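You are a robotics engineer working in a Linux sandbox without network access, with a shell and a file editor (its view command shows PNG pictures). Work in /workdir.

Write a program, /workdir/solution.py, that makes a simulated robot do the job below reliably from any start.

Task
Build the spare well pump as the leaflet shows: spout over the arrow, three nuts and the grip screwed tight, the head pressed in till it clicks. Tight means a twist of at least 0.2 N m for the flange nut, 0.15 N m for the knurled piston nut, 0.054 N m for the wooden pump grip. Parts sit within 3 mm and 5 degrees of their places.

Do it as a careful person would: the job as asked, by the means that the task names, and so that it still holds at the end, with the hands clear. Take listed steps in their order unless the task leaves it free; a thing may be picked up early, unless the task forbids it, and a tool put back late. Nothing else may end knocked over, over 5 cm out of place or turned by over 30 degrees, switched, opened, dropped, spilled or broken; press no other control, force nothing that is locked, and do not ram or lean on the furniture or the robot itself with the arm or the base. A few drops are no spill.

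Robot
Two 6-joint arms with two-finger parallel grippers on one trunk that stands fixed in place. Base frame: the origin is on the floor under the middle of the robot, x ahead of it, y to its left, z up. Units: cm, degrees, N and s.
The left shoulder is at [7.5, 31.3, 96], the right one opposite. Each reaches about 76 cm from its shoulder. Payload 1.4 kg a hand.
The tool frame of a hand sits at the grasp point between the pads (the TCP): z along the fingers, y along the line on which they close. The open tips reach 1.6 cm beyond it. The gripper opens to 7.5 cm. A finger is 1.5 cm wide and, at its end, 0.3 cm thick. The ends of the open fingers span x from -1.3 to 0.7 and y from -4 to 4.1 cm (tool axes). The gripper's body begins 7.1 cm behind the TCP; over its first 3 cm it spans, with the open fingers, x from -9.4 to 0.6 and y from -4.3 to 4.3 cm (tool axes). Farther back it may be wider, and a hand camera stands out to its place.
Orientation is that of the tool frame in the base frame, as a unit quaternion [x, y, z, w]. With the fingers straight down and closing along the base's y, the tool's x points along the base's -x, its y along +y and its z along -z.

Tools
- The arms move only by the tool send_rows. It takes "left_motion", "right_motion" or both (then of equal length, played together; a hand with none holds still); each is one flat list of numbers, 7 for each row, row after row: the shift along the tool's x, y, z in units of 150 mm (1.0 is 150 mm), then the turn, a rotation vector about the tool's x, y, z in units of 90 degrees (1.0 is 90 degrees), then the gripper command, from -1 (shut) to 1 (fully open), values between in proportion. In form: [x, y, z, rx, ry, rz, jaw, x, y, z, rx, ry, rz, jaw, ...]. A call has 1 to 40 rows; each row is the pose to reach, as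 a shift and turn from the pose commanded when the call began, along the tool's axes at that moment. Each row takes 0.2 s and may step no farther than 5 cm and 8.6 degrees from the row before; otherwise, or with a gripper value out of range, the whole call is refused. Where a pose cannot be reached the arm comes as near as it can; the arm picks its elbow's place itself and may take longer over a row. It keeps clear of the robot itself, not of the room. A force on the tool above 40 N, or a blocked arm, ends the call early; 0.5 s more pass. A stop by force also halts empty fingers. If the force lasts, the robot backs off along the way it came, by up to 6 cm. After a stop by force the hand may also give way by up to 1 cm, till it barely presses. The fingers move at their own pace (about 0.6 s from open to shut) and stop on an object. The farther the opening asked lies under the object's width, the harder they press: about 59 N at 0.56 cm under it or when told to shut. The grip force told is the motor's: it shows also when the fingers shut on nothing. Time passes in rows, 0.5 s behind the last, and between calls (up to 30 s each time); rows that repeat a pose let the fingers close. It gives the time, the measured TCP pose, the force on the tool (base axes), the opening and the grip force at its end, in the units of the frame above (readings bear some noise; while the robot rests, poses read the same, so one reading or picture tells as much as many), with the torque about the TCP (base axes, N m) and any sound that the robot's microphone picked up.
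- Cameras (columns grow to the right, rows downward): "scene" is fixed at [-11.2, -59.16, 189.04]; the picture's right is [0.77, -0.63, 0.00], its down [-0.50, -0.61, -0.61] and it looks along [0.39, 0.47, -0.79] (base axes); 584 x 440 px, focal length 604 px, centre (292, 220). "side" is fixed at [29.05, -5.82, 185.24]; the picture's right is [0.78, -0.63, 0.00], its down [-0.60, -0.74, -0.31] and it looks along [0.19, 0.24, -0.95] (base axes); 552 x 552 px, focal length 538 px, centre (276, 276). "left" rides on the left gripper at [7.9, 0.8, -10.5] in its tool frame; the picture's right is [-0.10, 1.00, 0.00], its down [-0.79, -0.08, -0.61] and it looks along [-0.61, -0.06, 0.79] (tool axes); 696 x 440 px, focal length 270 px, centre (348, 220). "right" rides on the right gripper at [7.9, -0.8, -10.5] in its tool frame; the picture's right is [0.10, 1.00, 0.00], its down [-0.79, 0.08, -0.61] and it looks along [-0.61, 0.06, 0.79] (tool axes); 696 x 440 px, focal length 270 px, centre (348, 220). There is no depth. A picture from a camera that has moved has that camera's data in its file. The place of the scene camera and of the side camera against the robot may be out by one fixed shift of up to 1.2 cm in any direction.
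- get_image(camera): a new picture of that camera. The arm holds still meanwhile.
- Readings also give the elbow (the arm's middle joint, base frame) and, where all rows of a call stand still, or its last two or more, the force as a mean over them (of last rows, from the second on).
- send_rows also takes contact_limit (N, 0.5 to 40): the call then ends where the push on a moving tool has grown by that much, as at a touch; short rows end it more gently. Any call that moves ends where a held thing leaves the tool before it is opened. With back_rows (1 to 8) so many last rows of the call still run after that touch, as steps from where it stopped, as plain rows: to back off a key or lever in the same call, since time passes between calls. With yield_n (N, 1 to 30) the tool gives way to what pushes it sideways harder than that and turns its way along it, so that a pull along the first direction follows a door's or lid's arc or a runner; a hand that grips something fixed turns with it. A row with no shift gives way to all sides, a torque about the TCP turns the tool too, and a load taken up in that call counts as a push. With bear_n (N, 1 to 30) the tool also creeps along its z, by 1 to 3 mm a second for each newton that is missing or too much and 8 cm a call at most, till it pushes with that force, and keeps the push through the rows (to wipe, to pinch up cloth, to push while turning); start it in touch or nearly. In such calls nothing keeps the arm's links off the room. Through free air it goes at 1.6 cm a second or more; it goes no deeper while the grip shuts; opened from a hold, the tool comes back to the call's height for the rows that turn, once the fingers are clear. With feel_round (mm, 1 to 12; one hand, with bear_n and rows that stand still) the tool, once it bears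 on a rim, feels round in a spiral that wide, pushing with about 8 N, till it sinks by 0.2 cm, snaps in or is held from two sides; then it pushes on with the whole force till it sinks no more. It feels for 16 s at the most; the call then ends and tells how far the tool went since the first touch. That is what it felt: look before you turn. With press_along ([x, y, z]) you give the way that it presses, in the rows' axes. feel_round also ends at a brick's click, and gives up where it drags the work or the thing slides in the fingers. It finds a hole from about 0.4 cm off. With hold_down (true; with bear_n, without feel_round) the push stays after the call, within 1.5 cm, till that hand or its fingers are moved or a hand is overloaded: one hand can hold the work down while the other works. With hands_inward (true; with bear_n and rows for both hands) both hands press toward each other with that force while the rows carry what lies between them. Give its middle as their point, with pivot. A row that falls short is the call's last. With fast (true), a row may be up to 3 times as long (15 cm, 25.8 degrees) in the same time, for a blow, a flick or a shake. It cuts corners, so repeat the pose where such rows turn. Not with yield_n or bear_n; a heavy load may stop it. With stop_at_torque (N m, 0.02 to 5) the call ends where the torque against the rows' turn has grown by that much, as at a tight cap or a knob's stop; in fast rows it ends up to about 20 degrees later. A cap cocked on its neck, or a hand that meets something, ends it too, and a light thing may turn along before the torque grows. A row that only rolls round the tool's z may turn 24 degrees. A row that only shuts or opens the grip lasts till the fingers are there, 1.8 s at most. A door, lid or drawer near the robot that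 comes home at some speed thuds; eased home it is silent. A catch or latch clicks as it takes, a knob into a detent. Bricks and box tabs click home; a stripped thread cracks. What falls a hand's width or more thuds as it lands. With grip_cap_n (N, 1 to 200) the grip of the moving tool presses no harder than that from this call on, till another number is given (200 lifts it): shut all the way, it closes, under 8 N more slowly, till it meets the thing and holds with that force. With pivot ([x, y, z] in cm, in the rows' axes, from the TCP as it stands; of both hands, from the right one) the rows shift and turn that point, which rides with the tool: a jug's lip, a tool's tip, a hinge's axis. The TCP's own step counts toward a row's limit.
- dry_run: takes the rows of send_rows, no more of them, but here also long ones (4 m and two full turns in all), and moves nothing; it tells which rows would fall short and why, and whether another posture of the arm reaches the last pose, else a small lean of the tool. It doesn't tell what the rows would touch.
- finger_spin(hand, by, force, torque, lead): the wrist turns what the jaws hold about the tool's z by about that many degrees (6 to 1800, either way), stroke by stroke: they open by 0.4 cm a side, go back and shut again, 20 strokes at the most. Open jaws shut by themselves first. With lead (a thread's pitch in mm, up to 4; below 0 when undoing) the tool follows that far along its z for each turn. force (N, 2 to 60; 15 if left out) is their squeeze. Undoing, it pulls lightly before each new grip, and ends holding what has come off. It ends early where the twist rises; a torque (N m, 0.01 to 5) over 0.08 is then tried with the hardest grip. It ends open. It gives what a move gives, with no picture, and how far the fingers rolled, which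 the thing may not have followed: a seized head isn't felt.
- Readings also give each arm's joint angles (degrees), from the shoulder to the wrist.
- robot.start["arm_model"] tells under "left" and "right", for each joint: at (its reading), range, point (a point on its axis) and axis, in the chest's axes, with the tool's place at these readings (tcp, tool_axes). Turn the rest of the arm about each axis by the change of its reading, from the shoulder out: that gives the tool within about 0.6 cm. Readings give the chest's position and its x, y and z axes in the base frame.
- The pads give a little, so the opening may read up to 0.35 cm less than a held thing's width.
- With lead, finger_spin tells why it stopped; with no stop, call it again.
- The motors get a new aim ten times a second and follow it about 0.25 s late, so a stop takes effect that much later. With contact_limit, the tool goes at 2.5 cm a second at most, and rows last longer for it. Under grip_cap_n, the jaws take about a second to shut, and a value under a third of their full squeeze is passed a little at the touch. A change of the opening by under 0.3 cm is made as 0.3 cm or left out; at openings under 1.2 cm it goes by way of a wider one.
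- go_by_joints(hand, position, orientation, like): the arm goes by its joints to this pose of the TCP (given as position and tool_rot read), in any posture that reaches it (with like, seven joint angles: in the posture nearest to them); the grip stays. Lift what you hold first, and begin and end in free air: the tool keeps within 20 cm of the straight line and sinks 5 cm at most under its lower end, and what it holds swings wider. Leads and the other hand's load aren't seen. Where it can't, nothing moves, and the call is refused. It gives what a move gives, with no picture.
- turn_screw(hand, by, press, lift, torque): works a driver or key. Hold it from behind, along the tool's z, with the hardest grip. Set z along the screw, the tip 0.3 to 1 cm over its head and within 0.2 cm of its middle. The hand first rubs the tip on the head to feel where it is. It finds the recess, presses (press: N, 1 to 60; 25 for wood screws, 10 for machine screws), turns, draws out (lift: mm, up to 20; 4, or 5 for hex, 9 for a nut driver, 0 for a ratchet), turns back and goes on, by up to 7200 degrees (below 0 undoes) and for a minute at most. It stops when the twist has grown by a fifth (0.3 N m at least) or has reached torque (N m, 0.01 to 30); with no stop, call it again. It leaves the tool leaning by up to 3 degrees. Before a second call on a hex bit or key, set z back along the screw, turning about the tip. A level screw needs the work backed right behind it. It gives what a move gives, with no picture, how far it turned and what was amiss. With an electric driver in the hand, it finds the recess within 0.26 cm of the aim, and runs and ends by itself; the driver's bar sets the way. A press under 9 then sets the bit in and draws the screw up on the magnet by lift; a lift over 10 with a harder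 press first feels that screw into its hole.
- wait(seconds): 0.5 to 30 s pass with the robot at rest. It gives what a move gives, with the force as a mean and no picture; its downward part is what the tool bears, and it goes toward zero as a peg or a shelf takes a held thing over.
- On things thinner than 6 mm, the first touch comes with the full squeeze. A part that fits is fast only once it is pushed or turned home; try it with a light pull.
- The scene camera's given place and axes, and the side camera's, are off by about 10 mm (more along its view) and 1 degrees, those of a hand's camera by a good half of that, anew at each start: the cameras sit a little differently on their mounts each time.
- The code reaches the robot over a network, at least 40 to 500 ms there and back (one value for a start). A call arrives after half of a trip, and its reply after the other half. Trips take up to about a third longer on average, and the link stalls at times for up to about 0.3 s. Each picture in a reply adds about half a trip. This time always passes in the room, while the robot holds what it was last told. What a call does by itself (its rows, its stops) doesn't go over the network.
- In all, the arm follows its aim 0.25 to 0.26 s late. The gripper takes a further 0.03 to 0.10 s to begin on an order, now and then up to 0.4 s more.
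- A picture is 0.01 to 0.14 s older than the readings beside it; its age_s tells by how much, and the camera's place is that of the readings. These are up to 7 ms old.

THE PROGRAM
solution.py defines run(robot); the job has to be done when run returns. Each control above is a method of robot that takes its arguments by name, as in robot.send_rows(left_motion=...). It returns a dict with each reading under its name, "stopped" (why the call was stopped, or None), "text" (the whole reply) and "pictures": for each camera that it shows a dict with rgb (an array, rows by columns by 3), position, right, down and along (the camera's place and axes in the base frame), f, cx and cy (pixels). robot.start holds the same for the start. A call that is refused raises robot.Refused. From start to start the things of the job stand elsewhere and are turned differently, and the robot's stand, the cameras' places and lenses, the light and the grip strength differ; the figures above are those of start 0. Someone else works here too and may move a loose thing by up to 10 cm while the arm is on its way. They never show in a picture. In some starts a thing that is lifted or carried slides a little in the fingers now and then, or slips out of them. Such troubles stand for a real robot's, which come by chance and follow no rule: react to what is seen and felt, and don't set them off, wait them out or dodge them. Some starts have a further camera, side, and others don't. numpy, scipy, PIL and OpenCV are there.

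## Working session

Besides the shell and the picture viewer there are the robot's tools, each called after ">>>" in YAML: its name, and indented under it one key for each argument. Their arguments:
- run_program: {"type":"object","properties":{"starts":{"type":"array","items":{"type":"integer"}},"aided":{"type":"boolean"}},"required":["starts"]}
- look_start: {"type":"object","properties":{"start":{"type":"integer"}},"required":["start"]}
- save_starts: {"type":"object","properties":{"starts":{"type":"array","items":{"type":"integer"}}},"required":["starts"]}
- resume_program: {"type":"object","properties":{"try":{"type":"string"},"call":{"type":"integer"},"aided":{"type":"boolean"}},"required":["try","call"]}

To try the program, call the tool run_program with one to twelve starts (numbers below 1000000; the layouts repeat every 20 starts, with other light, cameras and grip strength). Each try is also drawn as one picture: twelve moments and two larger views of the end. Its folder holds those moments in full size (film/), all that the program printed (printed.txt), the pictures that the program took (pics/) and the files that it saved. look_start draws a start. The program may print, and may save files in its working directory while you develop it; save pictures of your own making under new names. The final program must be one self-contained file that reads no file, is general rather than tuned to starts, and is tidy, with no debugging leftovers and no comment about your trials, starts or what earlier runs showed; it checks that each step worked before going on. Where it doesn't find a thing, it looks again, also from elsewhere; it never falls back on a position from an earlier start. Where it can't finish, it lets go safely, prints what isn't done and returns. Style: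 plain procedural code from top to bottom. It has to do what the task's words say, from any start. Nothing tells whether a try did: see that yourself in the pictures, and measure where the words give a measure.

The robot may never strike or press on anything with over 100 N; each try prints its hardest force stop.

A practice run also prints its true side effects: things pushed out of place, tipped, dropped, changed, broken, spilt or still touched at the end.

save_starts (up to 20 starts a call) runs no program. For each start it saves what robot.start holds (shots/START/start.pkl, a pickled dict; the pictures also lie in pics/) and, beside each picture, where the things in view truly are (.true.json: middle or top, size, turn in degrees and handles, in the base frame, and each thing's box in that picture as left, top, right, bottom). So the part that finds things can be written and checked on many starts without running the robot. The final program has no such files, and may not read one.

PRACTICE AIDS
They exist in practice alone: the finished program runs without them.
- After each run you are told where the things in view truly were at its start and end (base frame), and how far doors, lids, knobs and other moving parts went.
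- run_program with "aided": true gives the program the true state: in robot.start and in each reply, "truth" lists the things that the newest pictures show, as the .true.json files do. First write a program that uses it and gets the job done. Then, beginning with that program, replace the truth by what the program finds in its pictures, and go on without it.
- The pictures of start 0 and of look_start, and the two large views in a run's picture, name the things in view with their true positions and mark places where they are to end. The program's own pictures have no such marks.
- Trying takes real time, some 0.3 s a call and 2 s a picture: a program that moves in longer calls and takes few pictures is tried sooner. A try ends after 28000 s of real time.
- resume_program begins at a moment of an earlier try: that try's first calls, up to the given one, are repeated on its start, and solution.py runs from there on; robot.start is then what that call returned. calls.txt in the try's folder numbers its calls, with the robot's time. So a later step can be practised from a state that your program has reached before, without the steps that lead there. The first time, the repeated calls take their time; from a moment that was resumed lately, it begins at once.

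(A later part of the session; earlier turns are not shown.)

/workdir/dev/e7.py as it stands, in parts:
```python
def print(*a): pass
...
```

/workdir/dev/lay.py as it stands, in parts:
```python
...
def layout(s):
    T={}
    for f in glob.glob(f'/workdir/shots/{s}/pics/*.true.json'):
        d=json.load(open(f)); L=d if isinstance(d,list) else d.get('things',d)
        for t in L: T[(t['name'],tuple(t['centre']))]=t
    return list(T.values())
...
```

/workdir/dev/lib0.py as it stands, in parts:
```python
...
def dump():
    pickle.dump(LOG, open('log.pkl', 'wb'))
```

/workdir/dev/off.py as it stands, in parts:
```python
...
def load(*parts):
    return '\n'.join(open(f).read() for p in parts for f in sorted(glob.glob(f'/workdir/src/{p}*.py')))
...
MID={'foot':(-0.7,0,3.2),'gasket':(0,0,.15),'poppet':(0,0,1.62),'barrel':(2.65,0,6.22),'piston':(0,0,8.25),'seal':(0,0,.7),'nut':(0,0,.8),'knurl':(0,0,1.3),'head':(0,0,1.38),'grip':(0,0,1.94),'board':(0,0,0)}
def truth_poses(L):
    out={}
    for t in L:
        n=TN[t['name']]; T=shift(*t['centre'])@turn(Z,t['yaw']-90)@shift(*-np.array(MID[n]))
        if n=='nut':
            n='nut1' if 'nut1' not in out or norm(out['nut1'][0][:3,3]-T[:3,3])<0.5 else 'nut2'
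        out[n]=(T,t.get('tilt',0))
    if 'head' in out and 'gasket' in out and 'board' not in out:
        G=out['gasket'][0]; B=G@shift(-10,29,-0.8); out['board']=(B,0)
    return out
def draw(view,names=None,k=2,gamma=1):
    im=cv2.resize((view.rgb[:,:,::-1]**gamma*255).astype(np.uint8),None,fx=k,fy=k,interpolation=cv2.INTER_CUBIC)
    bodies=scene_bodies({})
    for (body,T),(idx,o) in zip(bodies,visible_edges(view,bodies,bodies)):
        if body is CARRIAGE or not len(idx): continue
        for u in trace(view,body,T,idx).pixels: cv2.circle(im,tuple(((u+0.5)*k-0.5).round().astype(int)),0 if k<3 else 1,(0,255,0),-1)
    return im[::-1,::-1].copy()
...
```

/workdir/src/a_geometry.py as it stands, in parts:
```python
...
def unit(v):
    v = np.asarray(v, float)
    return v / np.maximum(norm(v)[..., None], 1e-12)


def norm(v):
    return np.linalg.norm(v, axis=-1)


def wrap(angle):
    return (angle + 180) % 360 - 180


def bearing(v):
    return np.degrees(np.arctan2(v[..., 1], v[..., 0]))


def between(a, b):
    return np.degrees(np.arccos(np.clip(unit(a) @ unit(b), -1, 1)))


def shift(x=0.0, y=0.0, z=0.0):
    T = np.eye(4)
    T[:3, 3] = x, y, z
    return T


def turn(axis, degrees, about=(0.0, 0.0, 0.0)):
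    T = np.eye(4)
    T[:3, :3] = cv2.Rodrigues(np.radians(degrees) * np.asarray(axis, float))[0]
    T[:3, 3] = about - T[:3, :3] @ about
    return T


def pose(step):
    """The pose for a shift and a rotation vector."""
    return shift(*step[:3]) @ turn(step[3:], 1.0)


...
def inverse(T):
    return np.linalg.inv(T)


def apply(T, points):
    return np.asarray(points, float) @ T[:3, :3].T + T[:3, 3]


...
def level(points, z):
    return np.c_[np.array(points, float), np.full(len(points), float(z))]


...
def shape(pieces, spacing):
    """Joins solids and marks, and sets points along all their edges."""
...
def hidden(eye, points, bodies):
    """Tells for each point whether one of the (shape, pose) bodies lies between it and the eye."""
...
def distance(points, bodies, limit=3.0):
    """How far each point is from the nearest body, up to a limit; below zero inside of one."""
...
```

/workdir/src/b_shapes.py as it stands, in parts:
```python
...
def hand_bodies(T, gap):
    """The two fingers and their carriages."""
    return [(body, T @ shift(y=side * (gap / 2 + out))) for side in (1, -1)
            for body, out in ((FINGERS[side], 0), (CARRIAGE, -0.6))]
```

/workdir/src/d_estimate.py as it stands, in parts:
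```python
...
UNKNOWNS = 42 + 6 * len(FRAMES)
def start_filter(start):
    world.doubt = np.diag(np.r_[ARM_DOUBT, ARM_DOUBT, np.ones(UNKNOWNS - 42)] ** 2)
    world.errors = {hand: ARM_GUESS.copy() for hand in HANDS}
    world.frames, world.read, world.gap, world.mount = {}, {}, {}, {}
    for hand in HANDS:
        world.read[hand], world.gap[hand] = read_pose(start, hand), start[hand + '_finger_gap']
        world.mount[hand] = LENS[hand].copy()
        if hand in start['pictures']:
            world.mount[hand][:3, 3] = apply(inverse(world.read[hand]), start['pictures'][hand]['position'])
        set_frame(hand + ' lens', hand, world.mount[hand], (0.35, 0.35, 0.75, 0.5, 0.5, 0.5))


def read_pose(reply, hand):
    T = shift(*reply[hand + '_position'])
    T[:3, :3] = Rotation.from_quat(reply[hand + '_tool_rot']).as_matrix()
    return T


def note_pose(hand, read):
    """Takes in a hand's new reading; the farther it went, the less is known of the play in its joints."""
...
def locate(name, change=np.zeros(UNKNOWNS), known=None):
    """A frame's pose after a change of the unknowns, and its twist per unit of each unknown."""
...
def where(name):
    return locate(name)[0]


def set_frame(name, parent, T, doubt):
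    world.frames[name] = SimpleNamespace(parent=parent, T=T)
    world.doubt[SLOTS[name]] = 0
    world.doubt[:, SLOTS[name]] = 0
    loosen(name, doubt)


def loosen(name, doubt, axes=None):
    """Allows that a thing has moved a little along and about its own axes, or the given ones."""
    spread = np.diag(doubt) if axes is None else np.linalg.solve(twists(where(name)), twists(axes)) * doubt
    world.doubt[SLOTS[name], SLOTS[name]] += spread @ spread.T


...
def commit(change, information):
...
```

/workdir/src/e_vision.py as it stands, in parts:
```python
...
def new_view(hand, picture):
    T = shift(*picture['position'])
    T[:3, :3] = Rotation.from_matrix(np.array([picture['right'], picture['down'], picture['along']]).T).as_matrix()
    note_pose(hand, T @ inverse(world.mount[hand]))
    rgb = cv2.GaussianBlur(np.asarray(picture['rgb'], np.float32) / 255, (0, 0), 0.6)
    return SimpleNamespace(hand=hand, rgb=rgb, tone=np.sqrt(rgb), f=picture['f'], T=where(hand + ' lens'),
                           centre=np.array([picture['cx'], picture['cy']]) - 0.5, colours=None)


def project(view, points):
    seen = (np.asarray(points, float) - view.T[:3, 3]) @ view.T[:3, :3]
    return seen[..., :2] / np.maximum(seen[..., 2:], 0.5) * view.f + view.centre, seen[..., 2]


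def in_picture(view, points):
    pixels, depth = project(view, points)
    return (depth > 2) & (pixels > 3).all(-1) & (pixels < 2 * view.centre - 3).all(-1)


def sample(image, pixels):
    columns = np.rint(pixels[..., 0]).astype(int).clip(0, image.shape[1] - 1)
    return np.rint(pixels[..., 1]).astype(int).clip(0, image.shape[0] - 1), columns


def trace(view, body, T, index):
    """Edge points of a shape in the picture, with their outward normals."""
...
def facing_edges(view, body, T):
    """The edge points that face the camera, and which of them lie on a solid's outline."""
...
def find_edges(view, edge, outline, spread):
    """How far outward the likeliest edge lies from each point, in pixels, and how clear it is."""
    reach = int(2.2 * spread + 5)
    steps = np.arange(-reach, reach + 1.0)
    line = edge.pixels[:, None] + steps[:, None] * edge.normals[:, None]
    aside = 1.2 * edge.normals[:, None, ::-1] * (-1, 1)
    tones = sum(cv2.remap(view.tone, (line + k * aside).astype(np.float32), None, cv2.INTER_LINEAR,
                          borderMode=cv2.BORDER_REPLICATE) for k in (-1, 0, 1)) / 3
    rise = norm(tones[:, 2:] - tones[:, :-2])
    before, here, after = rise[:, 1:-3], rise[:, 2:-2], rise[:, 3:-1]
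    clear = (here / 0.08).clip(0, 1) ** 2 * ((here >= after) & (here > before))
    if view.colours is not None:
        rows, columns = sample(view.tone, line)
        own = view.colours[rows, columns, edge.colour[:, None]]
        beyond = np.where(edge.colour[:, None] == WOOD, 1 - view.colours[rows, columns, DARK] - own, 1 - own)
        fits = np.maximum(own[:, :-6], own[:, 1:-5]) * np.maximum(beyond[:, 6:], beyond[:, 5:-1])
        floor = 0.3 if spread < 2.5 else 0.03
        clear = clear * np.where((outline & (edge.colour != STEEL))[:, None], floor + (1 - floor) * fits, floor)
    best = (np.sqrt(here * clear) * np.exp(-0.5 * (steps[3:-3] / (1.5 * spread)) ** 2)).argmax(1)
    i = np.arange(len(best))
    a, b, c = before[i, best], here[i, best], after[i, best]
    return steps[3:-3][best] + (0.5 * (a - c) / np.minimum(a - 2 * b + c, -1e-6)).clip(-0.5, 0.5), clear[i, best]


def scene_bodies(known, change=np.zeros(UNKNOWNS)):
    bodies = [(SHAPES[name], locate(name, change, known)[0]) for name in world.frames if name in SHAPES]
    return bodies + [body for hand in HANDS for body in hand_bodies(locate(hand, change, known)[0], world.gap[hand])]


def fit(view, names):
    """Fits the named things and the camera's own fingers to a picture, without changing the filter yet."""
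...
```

```bash
cd /workdir/src; cat > f_find.py <<'E'

# ---------------------------------------------------------------- finding things by their colours

# Against the board's colour, in logarithms: mean and spread of red/green, blue/green and green; correlation; weight.
PALETTE = ((WOOD, 0.00, 0.00, -0.05, 0.029, 0.038, 0.30, -0.26, 4.0),
           (TABLE, 0.12, -0.06, -0.49, 0.038, 0.054, 0.30, -0.48, 3.0),
           (DARK, -0.02, 0.08, -1.30, 0.053, 0.096, 0.45, -0.63, 0.14),
           (DARK, -0.12, 0.23, -1.00, 0.037, 0.039, 0.48, -0.29, 0.85),
           (BLUE, -0.24, 0.46, -0.92, 0.106, 0.114, 0.45, -0.85, 0.12),
           (BLUE, -0.54, 0.68, -0.85, 0.160, 0.090, 0.45, -0.85, 0.84),
           (BRASS, 0.22, -0.88, -0.79, 0.084, 0.431, 0.40, -0.77, 0.49),
           (BRASS, 0.13, -0.70, -0.49, 0.049, 0.182, 0.40, -0.57, 0.35),
           (BRASS, -0.02, -0.27, 0.09, 0.071, 0.277, 0.30, -0.69, 0.12),
           (LEATHER, 0.31, -0.17, -1.12, 0.101, 0.109, 0.42, -0.61, 1.0),
           (HANDLE, 0.26, -0.23, -0.73, 0.060, 0.111, 0.35, -0.71, 1.0))
# For each part: its main colour, a point deep inside that colour, and the radius of its base.
MARKS = {'foot': (DARK, (0, 0, 1.4), 6.0), 'gasket': (DARK, (0, 3.8, 0.15), 4.0), 'barrel': (BLUE, (0, 0, 4), 3.0),
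         'poppet': (BRASS, (0, 0, 1.7), 0.9), 'nut1': (DARK, (0, 0, 0.8), 0.8), 'nut2': (DARK, (0, 0, 0.8), 0.8),
         'piston': (BRASS, (0, 0, 0.7), 2.05), 'seal': (LEATHER, (0, 0, 0.7), 2.15), 'knurl': (BRASS, (0, 0, 1.3), 1.2),
         'head': (BLUE, (0, 0, 0.8), 2.1), 'grip': (HANDLE, (0, 0, 2.77), 1.0)}


def grid(xs, ys, z):
    return level(np.stack(np.meshgrid(xs, ys, indexing='ij'), -1).reshape(-1, 2), z)


def paint(view):
    """Gives each pixel its chances of being of each colour, with the board's wood as the reference."""
    if 'board' in world.frames:
        points, band = apply(where('board'), grid(np.arange(-14, 15), np.arange(-40, 41), 0)), (40, 90)
    else:
        points, band = grid(np.arange(32, 70), np.arange(-30, 45), BOARD_TOP), (60, 90)
    points = points[in_picture(view, points)]
    points = points[~hidden(view.T[:3, 3], points, scene_bodies({}))]
    logs = np.log(view.rgb + 0.02)
    logs = np.stack([logs[..., 0] - logs[..., 1], logs[..., 2] - logs[..., 1], logs[..., 1]], -1)
    if len(points) > 40:
        wood = logs[sample(logs, project(view, points)[0])]
        low, high = np.percentile(wood[:, 2], band)
        wood = np.median(wood[(wood[:, 2] >= low) & (wood[:, 2] <= high)], 0)
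        if view.hand not in world.wood or norm((wood - world.wood[view.hand])[:2]) < 0.08:
            world.wood[view.hand] = wood
    logs -= world.wood.get(view.hand, np.float32((0.15, -0.3, -0.3)))
    view.colours = np.zeros(logs.shape[:2] + (8,), np.float32)
    view.colours[..., STEEL] = 0.02
    for colour, *mean, red, blue, green, link, weight in PALETTE:
        r, b, g = np.moveaxis((logs - np.float32(mean)) / np.float32((red, blue, green)), -1, 0)
        away = ((r * r - 2 * link * r * b + b * b) / (1 - link ** 2) + g * g).clip(max=60)
        view.colours[..., colour] += np.exp(-0.5 * away) * (weight / (15.75 * red * blue * green * (1 - link ** 2) ** 0.5))
    view.colours /= view.colours.sum(-1, keepdims=True)


def uncovered(view, bodies):
    """A picture that is 0 where the bodies are and 1 elsewhere."""
    free = np.ones(view.rgb.shape[:2], np.uint8)
    for body, T in bodies:
        for solid in body.solids:
            pixels, depth = project(view, apply(T, solid.corners))
            if depth.max() > 2 and solid.colour not in (WOOD, STEEL):
                cv2.fillConvexPoly(free, cv2.convexHull(np.rint(pixels).astype(np.int32)), 0)
    free = cv2.erode(free, np.ones((3, 3)))
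    free[[0, -1]] = free[:, [0, -1]] = 0
    return free.astype(np.float32)


def find_board(view):
    xs, ys = np.arange(15.0, 95), np.arange(-70.0, 85)
    pixels = sample(view.rgb, project(view, grid(xs, ys, BOARD_TOP))[0])
    plan = ((2 * view.colours[..., WOOD] - 1) * uncovered(view, scene_bodies({})))[pixels].reshape(len(xs), len(ys))
    best = (300, None)
    for angle in range(-24, 25, 4):
        cells = apply(turn(Z, -angle), grid(np.arange(-25, 26), np.arange(-46, 47), 0))
        pattern = ((np.abs(cells[:, 0]) < 16) & (np.abs(cells[:, 1]) < 42)).reshape(51, 93).astype(np.float32)
        _, score, _, (j, i) = cv2.minMaxLoc(cv2.matchTemplate(plan, pattern, cv2.TM_CCORR))
        if score > best[0]:
            best = (score, shift(xs[i + 25], ys[j + 46], BOARD_TOP) @ turn(Z, angle))
    if best[1] is not None:
        set_frame('board', None, best[1], (3, 3, 0.01, 0.02, 0.02, 3))
    return best[1] is not None


def inside_board(points):
    """How far points lie inside the board's edge, seen from above."""
    local = apply(inverse(where('board')), points)
    return np.minimum(16 - np.abs(local[..., 0]), 42 - np.abs(local[..., 1]))


def ground(points):
    return np.where(inside_board(points) > 0, BOARD_TOP, TABLE_TOP)


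def rests(name):
    """The ways a part may lie on a level top: the turn of each, and the height of its origin over the top."""
    headings = {'foot': 24, 'gasket': 24, 'barrel': 24, 'grip': 12}.get(name, 1)
    ways = [(turn(Z, 360 * i / headings), 0.8 if name == 'gasket' else 0.0) for i in range(headings)]
    if name == 'knurl':
        ways += [(turn(Z, heading) @ turn(Y, 90), 1.2) for heading in range(0, 180, 20)]
    if name == 'piston':
        ways += [(turn(Z, heading) @ turn(Y, 96), 2.05) for heading in range(0, 360, 15)]
    if name == 'seal':
        ways += [(turn(Z, heading) @ turn(Y, 28), 1.0) for heading in range(0, 360, 90)]
    return ways


def outline_probes(view, body, T):
    """Points just inside and just outside of a shape's outline in the picture, and the colours due there."""
    index, outline = facing_edges(view, body, T)
    index = index[outline & (body.colour[index] != STEEL)]
    edge, eye = trace(view, body, T, index[::len(index) // 70 + 1]), view.T[:3, 3]
    outward = unit(edge.rows[:, :3]) * (0.08 + 1.6 * edge.depth / view.f)[:, None]
    outer = ~hidden(eye, eye + 2 * (edge.points + outward - eye), [(body, T)])
    return (edge.points - outward)[outer], (edge.points + outward)[outer], edge.colour[outer]


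def scan(name, views, masks):
    """Likely poses of a part on the board or the table, as (score, pose), by the match of its outline."""
    colour, core, base = MARKS[name]
    spacing = 1.0 if base >= 3 else 0.35
    spots = apply(where('board'), grid(np.arange(-22, 24, spacing), np.arange(-60, 60, spacing), 0))
    found, heights = [], {}
    for way, lift in rests(name):
        heights.setdefault(round(lift + apply(way, core)[2], 1), []).append(way)
    for height, ways in heights.items():
        spots[:, 2] = ground(spots) + height
        pixels = [sample(view.rgb, project(view, spots)[0]) for view in views]
        seen = np.array([mask[p] for mask, p in zip(masks, pixels)])
        votes = sum(view.colours[p + (colour,)] * s for view, p, s in zip(views, pixels, seen)) / (seen.sum(0) + 0.01)
        left = np.nonzero(votes > 0.4)[0]
        for _ in range(12):
            if not len(left):
                break
            near = norm(spots[left] - spots[left[votes[left].argmax()]]) < 3 + base
            group, left = left[near], left[~near]
            middle = spots[group].mean(0)
            order = np.argsort([norm(view.T[:3, 3] - middle) / (s[group].mean() + 0.01) for view, s in zip(views, seen)])
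            for way in ways:
                T = shift(*middle) @ way @ shift(*-np.array(core))
                scores = match(SHAPES[name], T, spots[group] - middle, [(views[i], masks[i]) for i in order[:3]])
                found.append((scores.max(), shift(*spots[group[scores.argmax()]] - middle) @ T))
    return sorted(found, key=lambda entry: -entry[0])


def match(body, T, moves, masked_views):
    """For each move of a shape, how well its colours begin at its outline."""
    total, count = np.zeros(len(moves)), np.full(len(moves), 4.0)
    for view, mask in masked_views:
        inner, outer, colours = outline_probes(view, body, T)
        inner, outer = (sample(mask, project(view, points + moves[:, None])[0]) for points in (inner, outer))
        seen = mask[inner] * mask[outer]
        total += ((view.colours[inner + (colours,)] - view.colours[outer + (colours,)]) * seen).sum(1)
        count += seen.sum(1)
    return total / count


def lay(name, T):
    """Enters a part that was found lying at about this pose."""
    core = apply(T, MARKS[name][1])
    set_frame(name, None, T, np.zeros(6))
    edgy = abs(inside_board(core)) < MARKS[name][2] and name not in ('foot', 'gasket', 'barrel')
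    tilt = (12 if name == 'seal' else 3) if edgy else 0.2 if T[2, 2] > 0.99 else 3
    loosen(name, (0.4, 0.4, 0.5 if edgy else 0.3 if name == 'gasket' else 0.03, tilt, tilt, 6), shift(*core))


def search(names, views):
    """Finds those of the named parts that the views show, the clearest one first."""
    for name in names:
        world.frames.pop(name, None)
    parts = [(SHAPES[name], where(name)) for name in world.frames if name in SHAPES]
    masks = [uncovered(view, parts + view.hands) for view in views]
    entries = sorted(((score, name, T) for name in names for score, T in scan(name, views, masks)), key=lambda e: -e[0])
    taken = []
    for score, name, T in entries:
        core = apply(T, MARKS[name][1])
        if score > 0.35 and name not in world.frames and (not taken or distance(core[None], taken)[0] > 0.5):
            lay(name, T)
            taken.append((SHAPES[name], T))
            world.scores[name] = score

E
python3 - <<'E'
s=open('e_vision.py').read()
s=s.replace("""                           centre=np.array([picture['cx'], picture['cy']]) - 0.5, colours=None)""","""                           centre=np.array([picture['cx'], picture['cy']]) - 0.5, colours=None,
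                           read=dict(world.read), gap=dict(world.gap))""")
s=s.replace("""    return bodies + [body for hand in HANDS for body in hand_bodies(locate(hand, change, known)[0], world.gap[hand])]
""","""    return bodies + both_hands(known, change)


def both_hands(known, change=np.zeros(UNKNOWNS)):
    return [body for hand in HANDS for body in hand_bodies(locate(hand, change, known)[0], world.gap[hand])]
""")
s=s.replace("beyond = np.where(edge.colour[:, None] == WOOD, 1 - view.colours[rows, columns, DARK] - own, 1 - own)","beyond = np.where(edge.colour[:, None] == WOOD, view.colours[rows, columns, TABLE], 1 - own)")
s+='''
def poor(verdict):
    return verdict.size > 20 and (verdict.met < 0.5 or verdict.tint < 0.4)


def digest(view):
    """Corrects the filter by a picture, leaving out what isn't where it should be; tells how each thing fits."""
    names = [name for name in world.frames if name in SHAPES and name not in world.covered]
    change, information, report = fit(view, names)
    misfits = {name: report[name] for name in names if name in report and poor(report[name])}
    if misfits:
        change, information, report = fit(view, [name for name in names if name not in misfits])
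    commit(change, information)
    view.T, view.hands = where(view.hand + ' lens'), both_hands({})
    return {**report, **misfits}


def digest_again(views):
    """Goes through earlier pictures once more, for things that have been found in them since."""
    now, reports = (dict(world.read), world.gap), []
    for view in views:
        for hand in HANDS:
            note_pose(hand, view.read[hand])
        world.gap = view.gap
        reports.append(digest(view))
    for hand in HANDS:
        note_pose(hand, now[0][hand])
    world.gap = now[1]
    return reports

'''
open('e_vision.py','w').write(s)
s=open('d_estimate.py').read()
s=s.replace("    world.frames, world.read, world.gap, world.mount = {}, {}, {}, {}\n","    world.frames, world.read, world.gap, world.mount, world.wood, world.covered = {}, {}, {}, {}, {}, set()\n    world.scores = {}\n")
open('d_estimate.py','w').write(s)
E
cd ../dev; cat > t_find.py <<'E'
from off import *
from lay import layout
out={}
for d in sorted(glob.glob('../runs/009_*')+glob.glob('../runs/007_*')):
    s=int(d.split('start')[1])
    if len(sys.argv)>1 and str(s) not in sys.argv: continue
    L=pickle.load(open(d+'/log.pkl','rb'))
    st=L[-1][1] if L[-1][0]=='start' else pickle.load(open(f'../shots/{s}/start.pkl','rb'))
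    L=[l for l in L if l[0]!='start']; t0=time.time()
    start_filter(st); TP=truth_poses(layout(s%20)); V=[]
    for tag,r,last in L:
        h=list(r['pictures'])[0]
        for k in HANDS: note_pose(k,read_pose(last,k)); world.gap[k]=last[k+'_finger_gap']
        v=new_view(h,r['pictures'][h]); paint(v); v.raw=r['pictures'][h]['rgb']
        if 'board' not in world.frames: find_board(v)
        digest(v); V.append(v)
    t1=time.time(); search(('foot','barrel','gasket','head','grip'),V); digest_again(V); t2=time.time()
    search(('piston','poppet','knurl','seal','nut1','nut2'),V); R=digest_again(V); t3=time.time()
    B=TP['board'][0]@inverse(where('board')); txt=''
    for n in PARTS:
        if n not in world.frames: txt+=f' {n}:MISSING'; continue
        T=B@where(n); mid=MID[n.rstrip('12')]
        e=min(norm(apply(T,mid)-apply(TP[m][0],mid)) for m in TP if m.rstrip('12')==n.rstrip('12'))
        txt+=f' {n[:3]} {world.scores[n]:.2f}/{e:.2f}'+(f'/t{between(T[:3,2],Z):.0f}v{TP[n][1]}' if TP[n][1]>3 or between(T[:3,2],Z)>2 else '')+(f'/y{wrap(bearing(T[:3,0])-bearing(TP[n][0][:3,0])):.0f}' if n in('foot','barrel') else '')
    print(s,f'{t1-t0:.0f}+{t2-t1:.0f}+{t3-t2:.0f}s',txt); print('     poor:',[(i,n,round(x.met,2),round(float(x.tint),2)) for i,r in enumerate(R) for n,x in r.items() if poor(x)])
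    out[s]=([dict(hand=v.hand,raw=v.raw,T=v.T,read=v.read[v.hand],gap=v.gap[v.hand],lens=world.frames[v.hand+' lens'].T.copy(),mount=world.mount[v.hand],met=np.mean([x.met for x in r.values()])) for v,r in zip(V,R)],{n:where(n) for n in world.frames if n in SHAPES})
    if len(sys.argv)>1:
        for i,v in enumerate(V): cv2.imwrite(f'../v/b{i}.png',draw(v))
if len(sys.argv)==1: pickle.dump(out,open('boot.pkl','wb'))
E
export OMP_NUM_THREADS=1 OPENBLAS_NUM_THREADS=1; python3 t_find.py
```

```text
1 2+3+3s  foo 0.72/13.42/y180 gas 0.46/61.36 bar 0.46/58.40/y-180 pop 0.90/35.42 nut 0.95/18.10 nut 0.93/18.10 pis 0.93/75.49 sea 0.67/60.20 knu 0.96/28.39 hea 0.89/68.48 gri 0.69/66.57
     poor: [(17, 'piston', np.float64(0.32), 1.0)]
12 2+3+2s  foo 0.54/23.49/y180 gas 0.44/61.36 bar 0.90/58.38/y-180 pop 0.83/28.98 nut 0.80/13.39 nut 0.71/9.55 pis 0.89/76.33 sea 0.61/45.11/t40v36 knu 0.96/69.15 hea 0.88/68.51 grip:MISSING
     poor: [(7, 'piston', np.float64(0.87), 0.4)]
7 1+2+2s  foo 0.64/13.46/y180 gasket:MISSING bar 0.40/58.37/y-180 pop 0.91/30.01 nut 0.89/11.93 nut 0.79/11.92 pis 0.91/33.69 sea 0.80/87.22/t35v24 knu 0.96/34.07 hea 0.79/68.51 gri 0.57/66.47
     poor: []
20 1+2+1s  foo 0.60/12.27/y-0 gas 0.78/61.40 bar 0.56/58.46/y180 pop 0.90/27.33 nut 0.93/14.16 nut 0.91/14.16 pis 0.80/47.02 sea 0.71/81.96 knu 0.91/30.86 hea 0.87/68.43 gri 0.63/66.38
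     poor: [(5, 'knurl', np.float64(1.0), 0.3), (6, 'piston', np.float64(0.89), 0.15)]
22 1+2+2s  foo 0.61/18.92/y0 gas 0.75/61.36 bar 0.73/58.47/y180 pop 0.91/26.02 nut 0.90/9.10 nut 0.85/9.08 pis 0.92/35.99 sea 0.77/30.08 knu 0.87/64.58/t89v90 hea 0.90/68.45 gri 0.68/66.42
     poor: []
23 1+2+2s  foo 0.73/13.58/y-180 gas 0.65/61.34 bar 0.91/58.40/y180 pop 0.84/24.39 nut 0.68/8.21 nut 0.62/15.63 pis 0.90/62.93 sea 0.87/86.05/t30v28 knu 0.87/46.95 hea 0.87/68.49 gri 0.66/66.50
     poor: [(6, 'nut1', np.float64(0.99), 0.39), (6, 'nut2', np.float64(0.99), 0.34)]
26 1+2+2s  foot:MISSING gas 0.39/61.38 bar 0.40/58.45/y180 pop 0.76/35.89 nut 0.80/16.98 nut 0.79/16.17 pis 0.58/37.73 sea 0.61/68.82 knu 0.84/47.64 hea 0.94/68.42 gri 0.69/66.46
     poor: [(1, 'seal', np.float64(0.3), 0.15), (6, 'seal', np.float64(0.41), 0.29), (7, 'piston', np.float64(0.9), 0.3)]
27 1+2+2s  foo 0.78/13.52/y180 gas 0.43/61.39 bar 0.74/58.44/y-180 pop 0.84/29.91 nut 0.90/11.88 nut 0.90/11.89 pis 0.93/33.60 sea 0.75/86.58/t26v24 knu 0.97/34.13 hea 0.83/68.44 gri 0.69/66.43
     poor: [(3, 'seal', np.float64(0.45), 0.69)]
29 1+2+2s  foo 0.69/13.50/y-180 gas 0.60/61.31 bar 0.64/58.45/y180 pop 0.91/33.54 nut 0.89/14.30 nut 0.87/14.47 pis 0.90/107.64/t92v97 sea 0.74/80.99/t23v0 knu 0.92/51.07 hea 0.81/68.45 gri 0.83/66.54
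     poor: [(5, 'piston', np.float64(0.74), 0.17)]
30 1+2+1s  foo 0.64/13.55/y-180 gas 0.57/61.48 bar 0.43/58.50/y180 pop 0.86/32.99 nut 0.94/8.57 nut 0.90/8.69 pis 0.87/25.93 sea 0.72/85.06/t37v33 knu 0.97/37.99 hea 0.93/68.43 gri 0.53/66.40
     poor: []
33 1+2+2s  foo 0.36/23.42/y179 gas 0.86/61.42 bar 0.58/58.47/y180 pop 0.65/36.96 nut 0.85/17.95 nut 0.66/15.53 pis 0.91/52.08 sea 0.64/72.88/t15v0 knu 0.96/73.54 hea 0.91/68.45 gri 0.63/66.44
     poor: []
34 1+2+1s  foo 0.37/12.02/y-180 gas 0.58/61.39 bar 0.46/58.47/y180 pop 0.86/37.24 nut 0.92/15.86 nut 0.89/15.51 pis 0.95/33.76 sea 0.81/86.81/t28v23 knu 0.97/25.07 hea 0.94/68.46 gri 0.86/66.47
     poor: []
35 1+2+1s  foo 0.62/13.64/y180 gas 0.57/61.43 bar 0.57/58.50/y180 pop 0.93/25.68 nut 0.83/17.43 nut 0.77/17.45 pis 0.93/82.74 sea 0.81/86.65/t31v28 knu 0.74/47.18/t91v90 hea 0.77/68.42 gri 0.54/66.42
     poor: [(7, 'barrel', np.float64(0.39), 0.99)]
37 1+2+1s  foo 0.50/20.51/y-180 gasket:MISSING bar 0.46/58.45/y180 pop 0.88/48.03 nut 0.87/13.17 nut 0.84/15.47 pis 0.92/71.79 sea 0.75/58.57 knu 0.96/41.10 hea 0.91/68.50 gri 0.66/66.47
     poor: [(1, 'left', np.float64(0.26), 0.6), (3, 'left', np.float64(0.38), 0.24), (3, 'piston', np.float64(0.29), 0.89)]
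39 1+2+2s  foo 0.63/13.55/y-180 gas 0.75/61.53 bar 0.67/58.56/y180 pop 0.67/34.49 nut 0.83/12.84 nut 0.76/11.15 pis 0.85/108.23/t91v96 sea 0.82/48.09 knu 0.97/57.54 hea 0.91/68.38 gri 0.81/66.42
     poor: []
```

```bash
cd /workdir/src; python3 - <<'E'
s=open('f_find.py').read()
a=s.index('def outline_probes'); b=s.index('def lay(')
s=s[:a]+'''def match(body, T, moves, masked_views, slack):
    """For each move of a shape, how well its colours begin at its outline, give or take some slack."""
    total, count = np.zeros(len(moves)), np.full(len(moves), 4.0)
    for view, mask in masked_views:
        index, outline = facing_edges(view, body, T)
        index = index[outline & (body.colour[index] != STEEL)]
        edge, eye = trace(view, body, T, index[::len(index) // 70 + 1]), view.T[:3, 3]
        outward = unit(edge.rows[:, :3]) * (slack + 1.6 * edge.depth / view.f)[:, None]
        outer = ~hidden(eye, eye + 2 * (edge.points + outward - eye), [(body, T)])
        inside, outside = (sample(mask, project(view, (edge.points + side * outward)[outer] + moves[:, None])[0])
                           for side in (-1, 1))
        seen, colours = mask[inside] * mask[outside], (edge.colour[outer],)
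        total += ((view.colours[inside + colours] - view.colours[outside + colours]) * seen).sum(1)
        count += seen.sum(1)
    return total / count


def scan(name, views, masks):
    """Likely poses of a part on the board or the table, as (score, pose), by the match of its outline."""
    colour, core, base = MARKS[name]
    spacing, body = 0.8 if base >= 3 else 0.35, SHAPES[name]
    spots = apply(where('board'), grid(np.arange(-22, 24, spacing), np.arange(-60, 60, spacing), 0))
    spots = spots[inside_board(spots) > (-2 if base >= 3 else -20)]
    found, heights = [], {}
    for way, lift in rests(name):
        heights.setdefault(round(lift + apply(way, core)[2], 1), []).append(way @ shift(*-np.array(core)))
    for height, ways in heights.items():
        spots[:, 2] = ground(spots) + height
        pixels = [sample(view.rgb, project(view, spots)[0]) for view in views]
        seen = np.array([mask[p] for mask, p in zip(masks, pixels)])
        votes = sum(view.colours[p + (colour,)] * s for view, p, s in zip(views, pixels, seen)) / (seen.sum(0) + 0.3)
        left = np.nonzero(votes > 0.4)[0]
        for _ in range(20):
            if not len(left):
                break
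            near = norm(spots[left] - spots[left[votes[left].argmax()]]) < 3 + base
            group, left = left[near], left[~near]
            middle = spots[group].mean(0)
            order = np.argsort([norm(view.T[:3, 3] - middle) / (s[group].mean() + 0.01) for view, s in zip(views, seen)])
            best = [(views[i], masks[i]) for i in order[:3]]
            for way in ways if len(group) * spacing ** 2 > 0.15 * base ** 2 else ():
                scores = match(body, shift(*middle) @ way, spots[group] - middle, best, 0.5 * spacing - 0.1)
                found.append((scores.max(), shift(*spots[group[scores.argmax()]]) @ way, best))
    found.sort(key=lambda entry: -entry[0])
    moves, finer = spacing * grid(np.linspace(-1, 1, 7), np.linspace(-1, 1, 7), 0), []
    for _, T, best in found[:8]:
        for angle in (-6, -3, 0, 3, 6) if base >= 3 else (0,):
            turned = turn(Z, angle, apply(T, core)) @ T
            scores = match(body, turned, moves, best, 0.08)
            finer.append((scores.max(), shift(*moves[scores.argmax()]) @ turned))
    return finer


'''+s[b:]
open('f_find.py','w').write(s)
s=open('../dev/off.py').read()
s=s.replace("    return out\ndef draw","    if 'board' in out and out['board'][0][0,0]<0: out['board']=(out['board'][0]@turn(Z,180),0)\n    return out\ndef draw")
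open('../dev/off.py','w').write(s)
E
cd ../dev; sed -i 's/round(x.met,2)/round(float(x.met),2)/' t_find.py; export OMP_NUM_THREADS=1 OPENBLAS_NUM_THREADS=1; python3 t_find.py
```

```text
1 2+3+3s  foo 0.82/1.18/y180 gas 0.73/0.06 bar 0.93/0.03/y0 pop 0.92/0.13 nut 0.95/0.08 nut 0.93/0.11 pis 0.93/0.20 sea 0.69/0.42 knu 0.96/0.10 hea 0.89/0.04 gri 0.75/0.12
     poor: [(17, 'piston', 0.32, 1.0)]
12 1+2+2s  foo 0.73/0.31/y-0 gas 0.69/0.11 bar 0.75/0.02/y0 pop 0.94/0.17 nut 0.94/0.11 nut 0.88/0.15 pis 0.90/0.28 sea 0.70/0.22/t40v36 knu 0.97/0.10 hea 0.91/0.10 gri 0.50/0.12
     poor: [(7, 'piston', 0.84, 0.36)]
7 1+2+2s  foo 0.76/0.27/y-0 gas 0.68/0.06 bar 0.92/0.06/y0 pop 0.93/0.11 nut 0.89/0.09 nut 0.85/0.10 pis 0.95/0.16 sea 0.83/0.99/t35v24 knu 0.96/0.09 hea 0.79/0.09 gri 0.63/0.09
     poor: []
20 1+2+2s  foo 0.91/0.30/y-0 gas 0.78/0.17 bar 0.64/0.12/y-0 pop 0.91/0.24 nut 0.95/0.16 nut 0.94/0.15 pis 0.81/0.09 sea 0.75/0.10 knu 0.93/0.17 hea 0.89/0.13 gri 0.71/0.06
     poor: [(5, 'knurl', 1.0, 0.29), (6, 'piston', 0.89, 0.15)]
22 1+2+2s  foo 0.81/1.06/y-180 gas 0.76/0.12 bar 0.93/0.12/y-0 pop 0.93/0.14 nut 0.95/0.13 nut 0.91/0.16 pis 0.93/0.14 sea 0.85/0.11 knu 0.92/0.14/t89v90 hea 0.94/0.12 gri 0.77/0.10
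     poor: []
23 1+2+2s  foo 0.75/0.39/y0 gas 0.83/0.22 bar 0.94/0.10/y-0 pop 0.86/0.13 nut 0.71/0.15 nut 0.70/0.13 pis 0.92/0.21 sea 0.90/0.23/t30v28 knu 0.90/0.15 hea 0.87/0.14 gri 0.73/0.12
     poor: [(6, 'nut1', 0.99, 0.34), (6, 'nut2', 0.99, 0.39)]
26 1+2+2s  foo 0.82/0.18/y-0 gas 0.52/0.19 bar 0.57/0.11/y-0 pop 0.79/0.16 nut 0.90/0.18 nut 0.88/0.20 pis 0.61/0.21 sea 0.62/0.21 knu 0.91/0.17 hea 0.96/0.24 gri 0.73/0.21
     poor: [(6, 'seal', 0.32, 0.17), (7, 'piston', 0.91, 0.33)]
27 1+2+2s  foo 0.93/0.33/y-0 gas 0.80/0.16 bar 0.90/0.08/y0 pop 0.91/0.14 nut 0.95/0.16 nut 0.94/0.15 pis 0.95/0.16 sea 0.80/0.12/t25v24 knu 0.97/0.14 hea 0.84/0.09 gri 0.80/0.12
     poor: [(3, 'seal', 0.45, 0.72)]
29 1+2+2s  foo 0.81/0.33/y0 gas 0.77/0.33 bar 0.91/0.29/y-0 pop 0.91/0.20 nut 0.93/0.06 nut 0.93/0.21 pis 0.92/1.13/t92v97 sea 0.78/1.35/t23v0 knu 0.92/0.08 hea 0.87/0.15 gri 0.84/0.23
     poor: [(5, 'piston', 0.74, 0.17)]
30 1+2+1s  foo 0.89/0.36/y0 gas 0.64/0.34 bar 0.63/0.22/y-0 pop 0.90/0.27 nut 0.95/0.16 nut 0.94/0.28 pis 0.88/0.32 sea 0.77/0.23/t37v33 knu 0.97/0.13 hea 0.95/0.11 gri 0.76/0.14
     poor: []
33 1+2+2s  foo 0.76/0.28/y-1 gas 0.92/0.40 bar 0.60/0.34/y-0 pop 0.66/0.23 nut 0.85/0.16 nut 0.73/0.11 pis 0.92/0.13 sea 0.76/0.46/t13v0 knu 0.96/0.28 hea 0.93/0.24 gri 0.77/0.20
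     poor: []
34 1+2+2s  foo 0.72/0.23/y0 gas 0.77/0.12 bar 0.82/0.10/y-0 pop 0.87/0.09 nut 0.93/0.13 nut 0.93/0.11 pis 0.96/0.12 sea 0.85/0.12/t28v23 knu 0.97/0.12 hea 0.97/0.08 gri 0.89/0.08
     poor: []
35 1+2+1s  foo 0.75/0.98/y180 gas 0.66/0.31 bar 0.64/0.18/y-0 pop 0.93/0.24 nut 0.93/0.28 nut 0.90/0.26 pis 0.95/0.18 sea 0.82/0.27/t31v28 knu 0.75/0.23/t91v90 hea 0.81/0.22 gri 0.62/0.12
     poor: [(7, 'barrel', 0.39, 0.99)]
37 1+2+2s  foo 0.84/0.24/y0 gas 0.64/0.22 bar 0.86/0.13/y-0 pop 0.89/0.17 nut 0.91/0.16 nut 0.91/0.14 pis 0.93/0.18 sea 0.82/0.14 knu 0.97/0.16 hea 0.89/0.13 gri 0.76/0.09
     poor: [(1, 'left', 0.29, 0.59), (3, 'left', 0.36, 0.23), (3, 'piston', 0.31, 0.91)]
39 1+2+1s  foo 0.86/0.36/y0 gas 0.82/0.42 bar 0.89/0.27/y-0 pop 0.76/0.19 nut 0.90/0.19 nut 0.87/0.18 pis 0.88/1.56/t91v96 sea 0.83/0.18 knu 0.97/0.24 hea 0.97/0.17 gri 0.86/0.17
     poor: []
```

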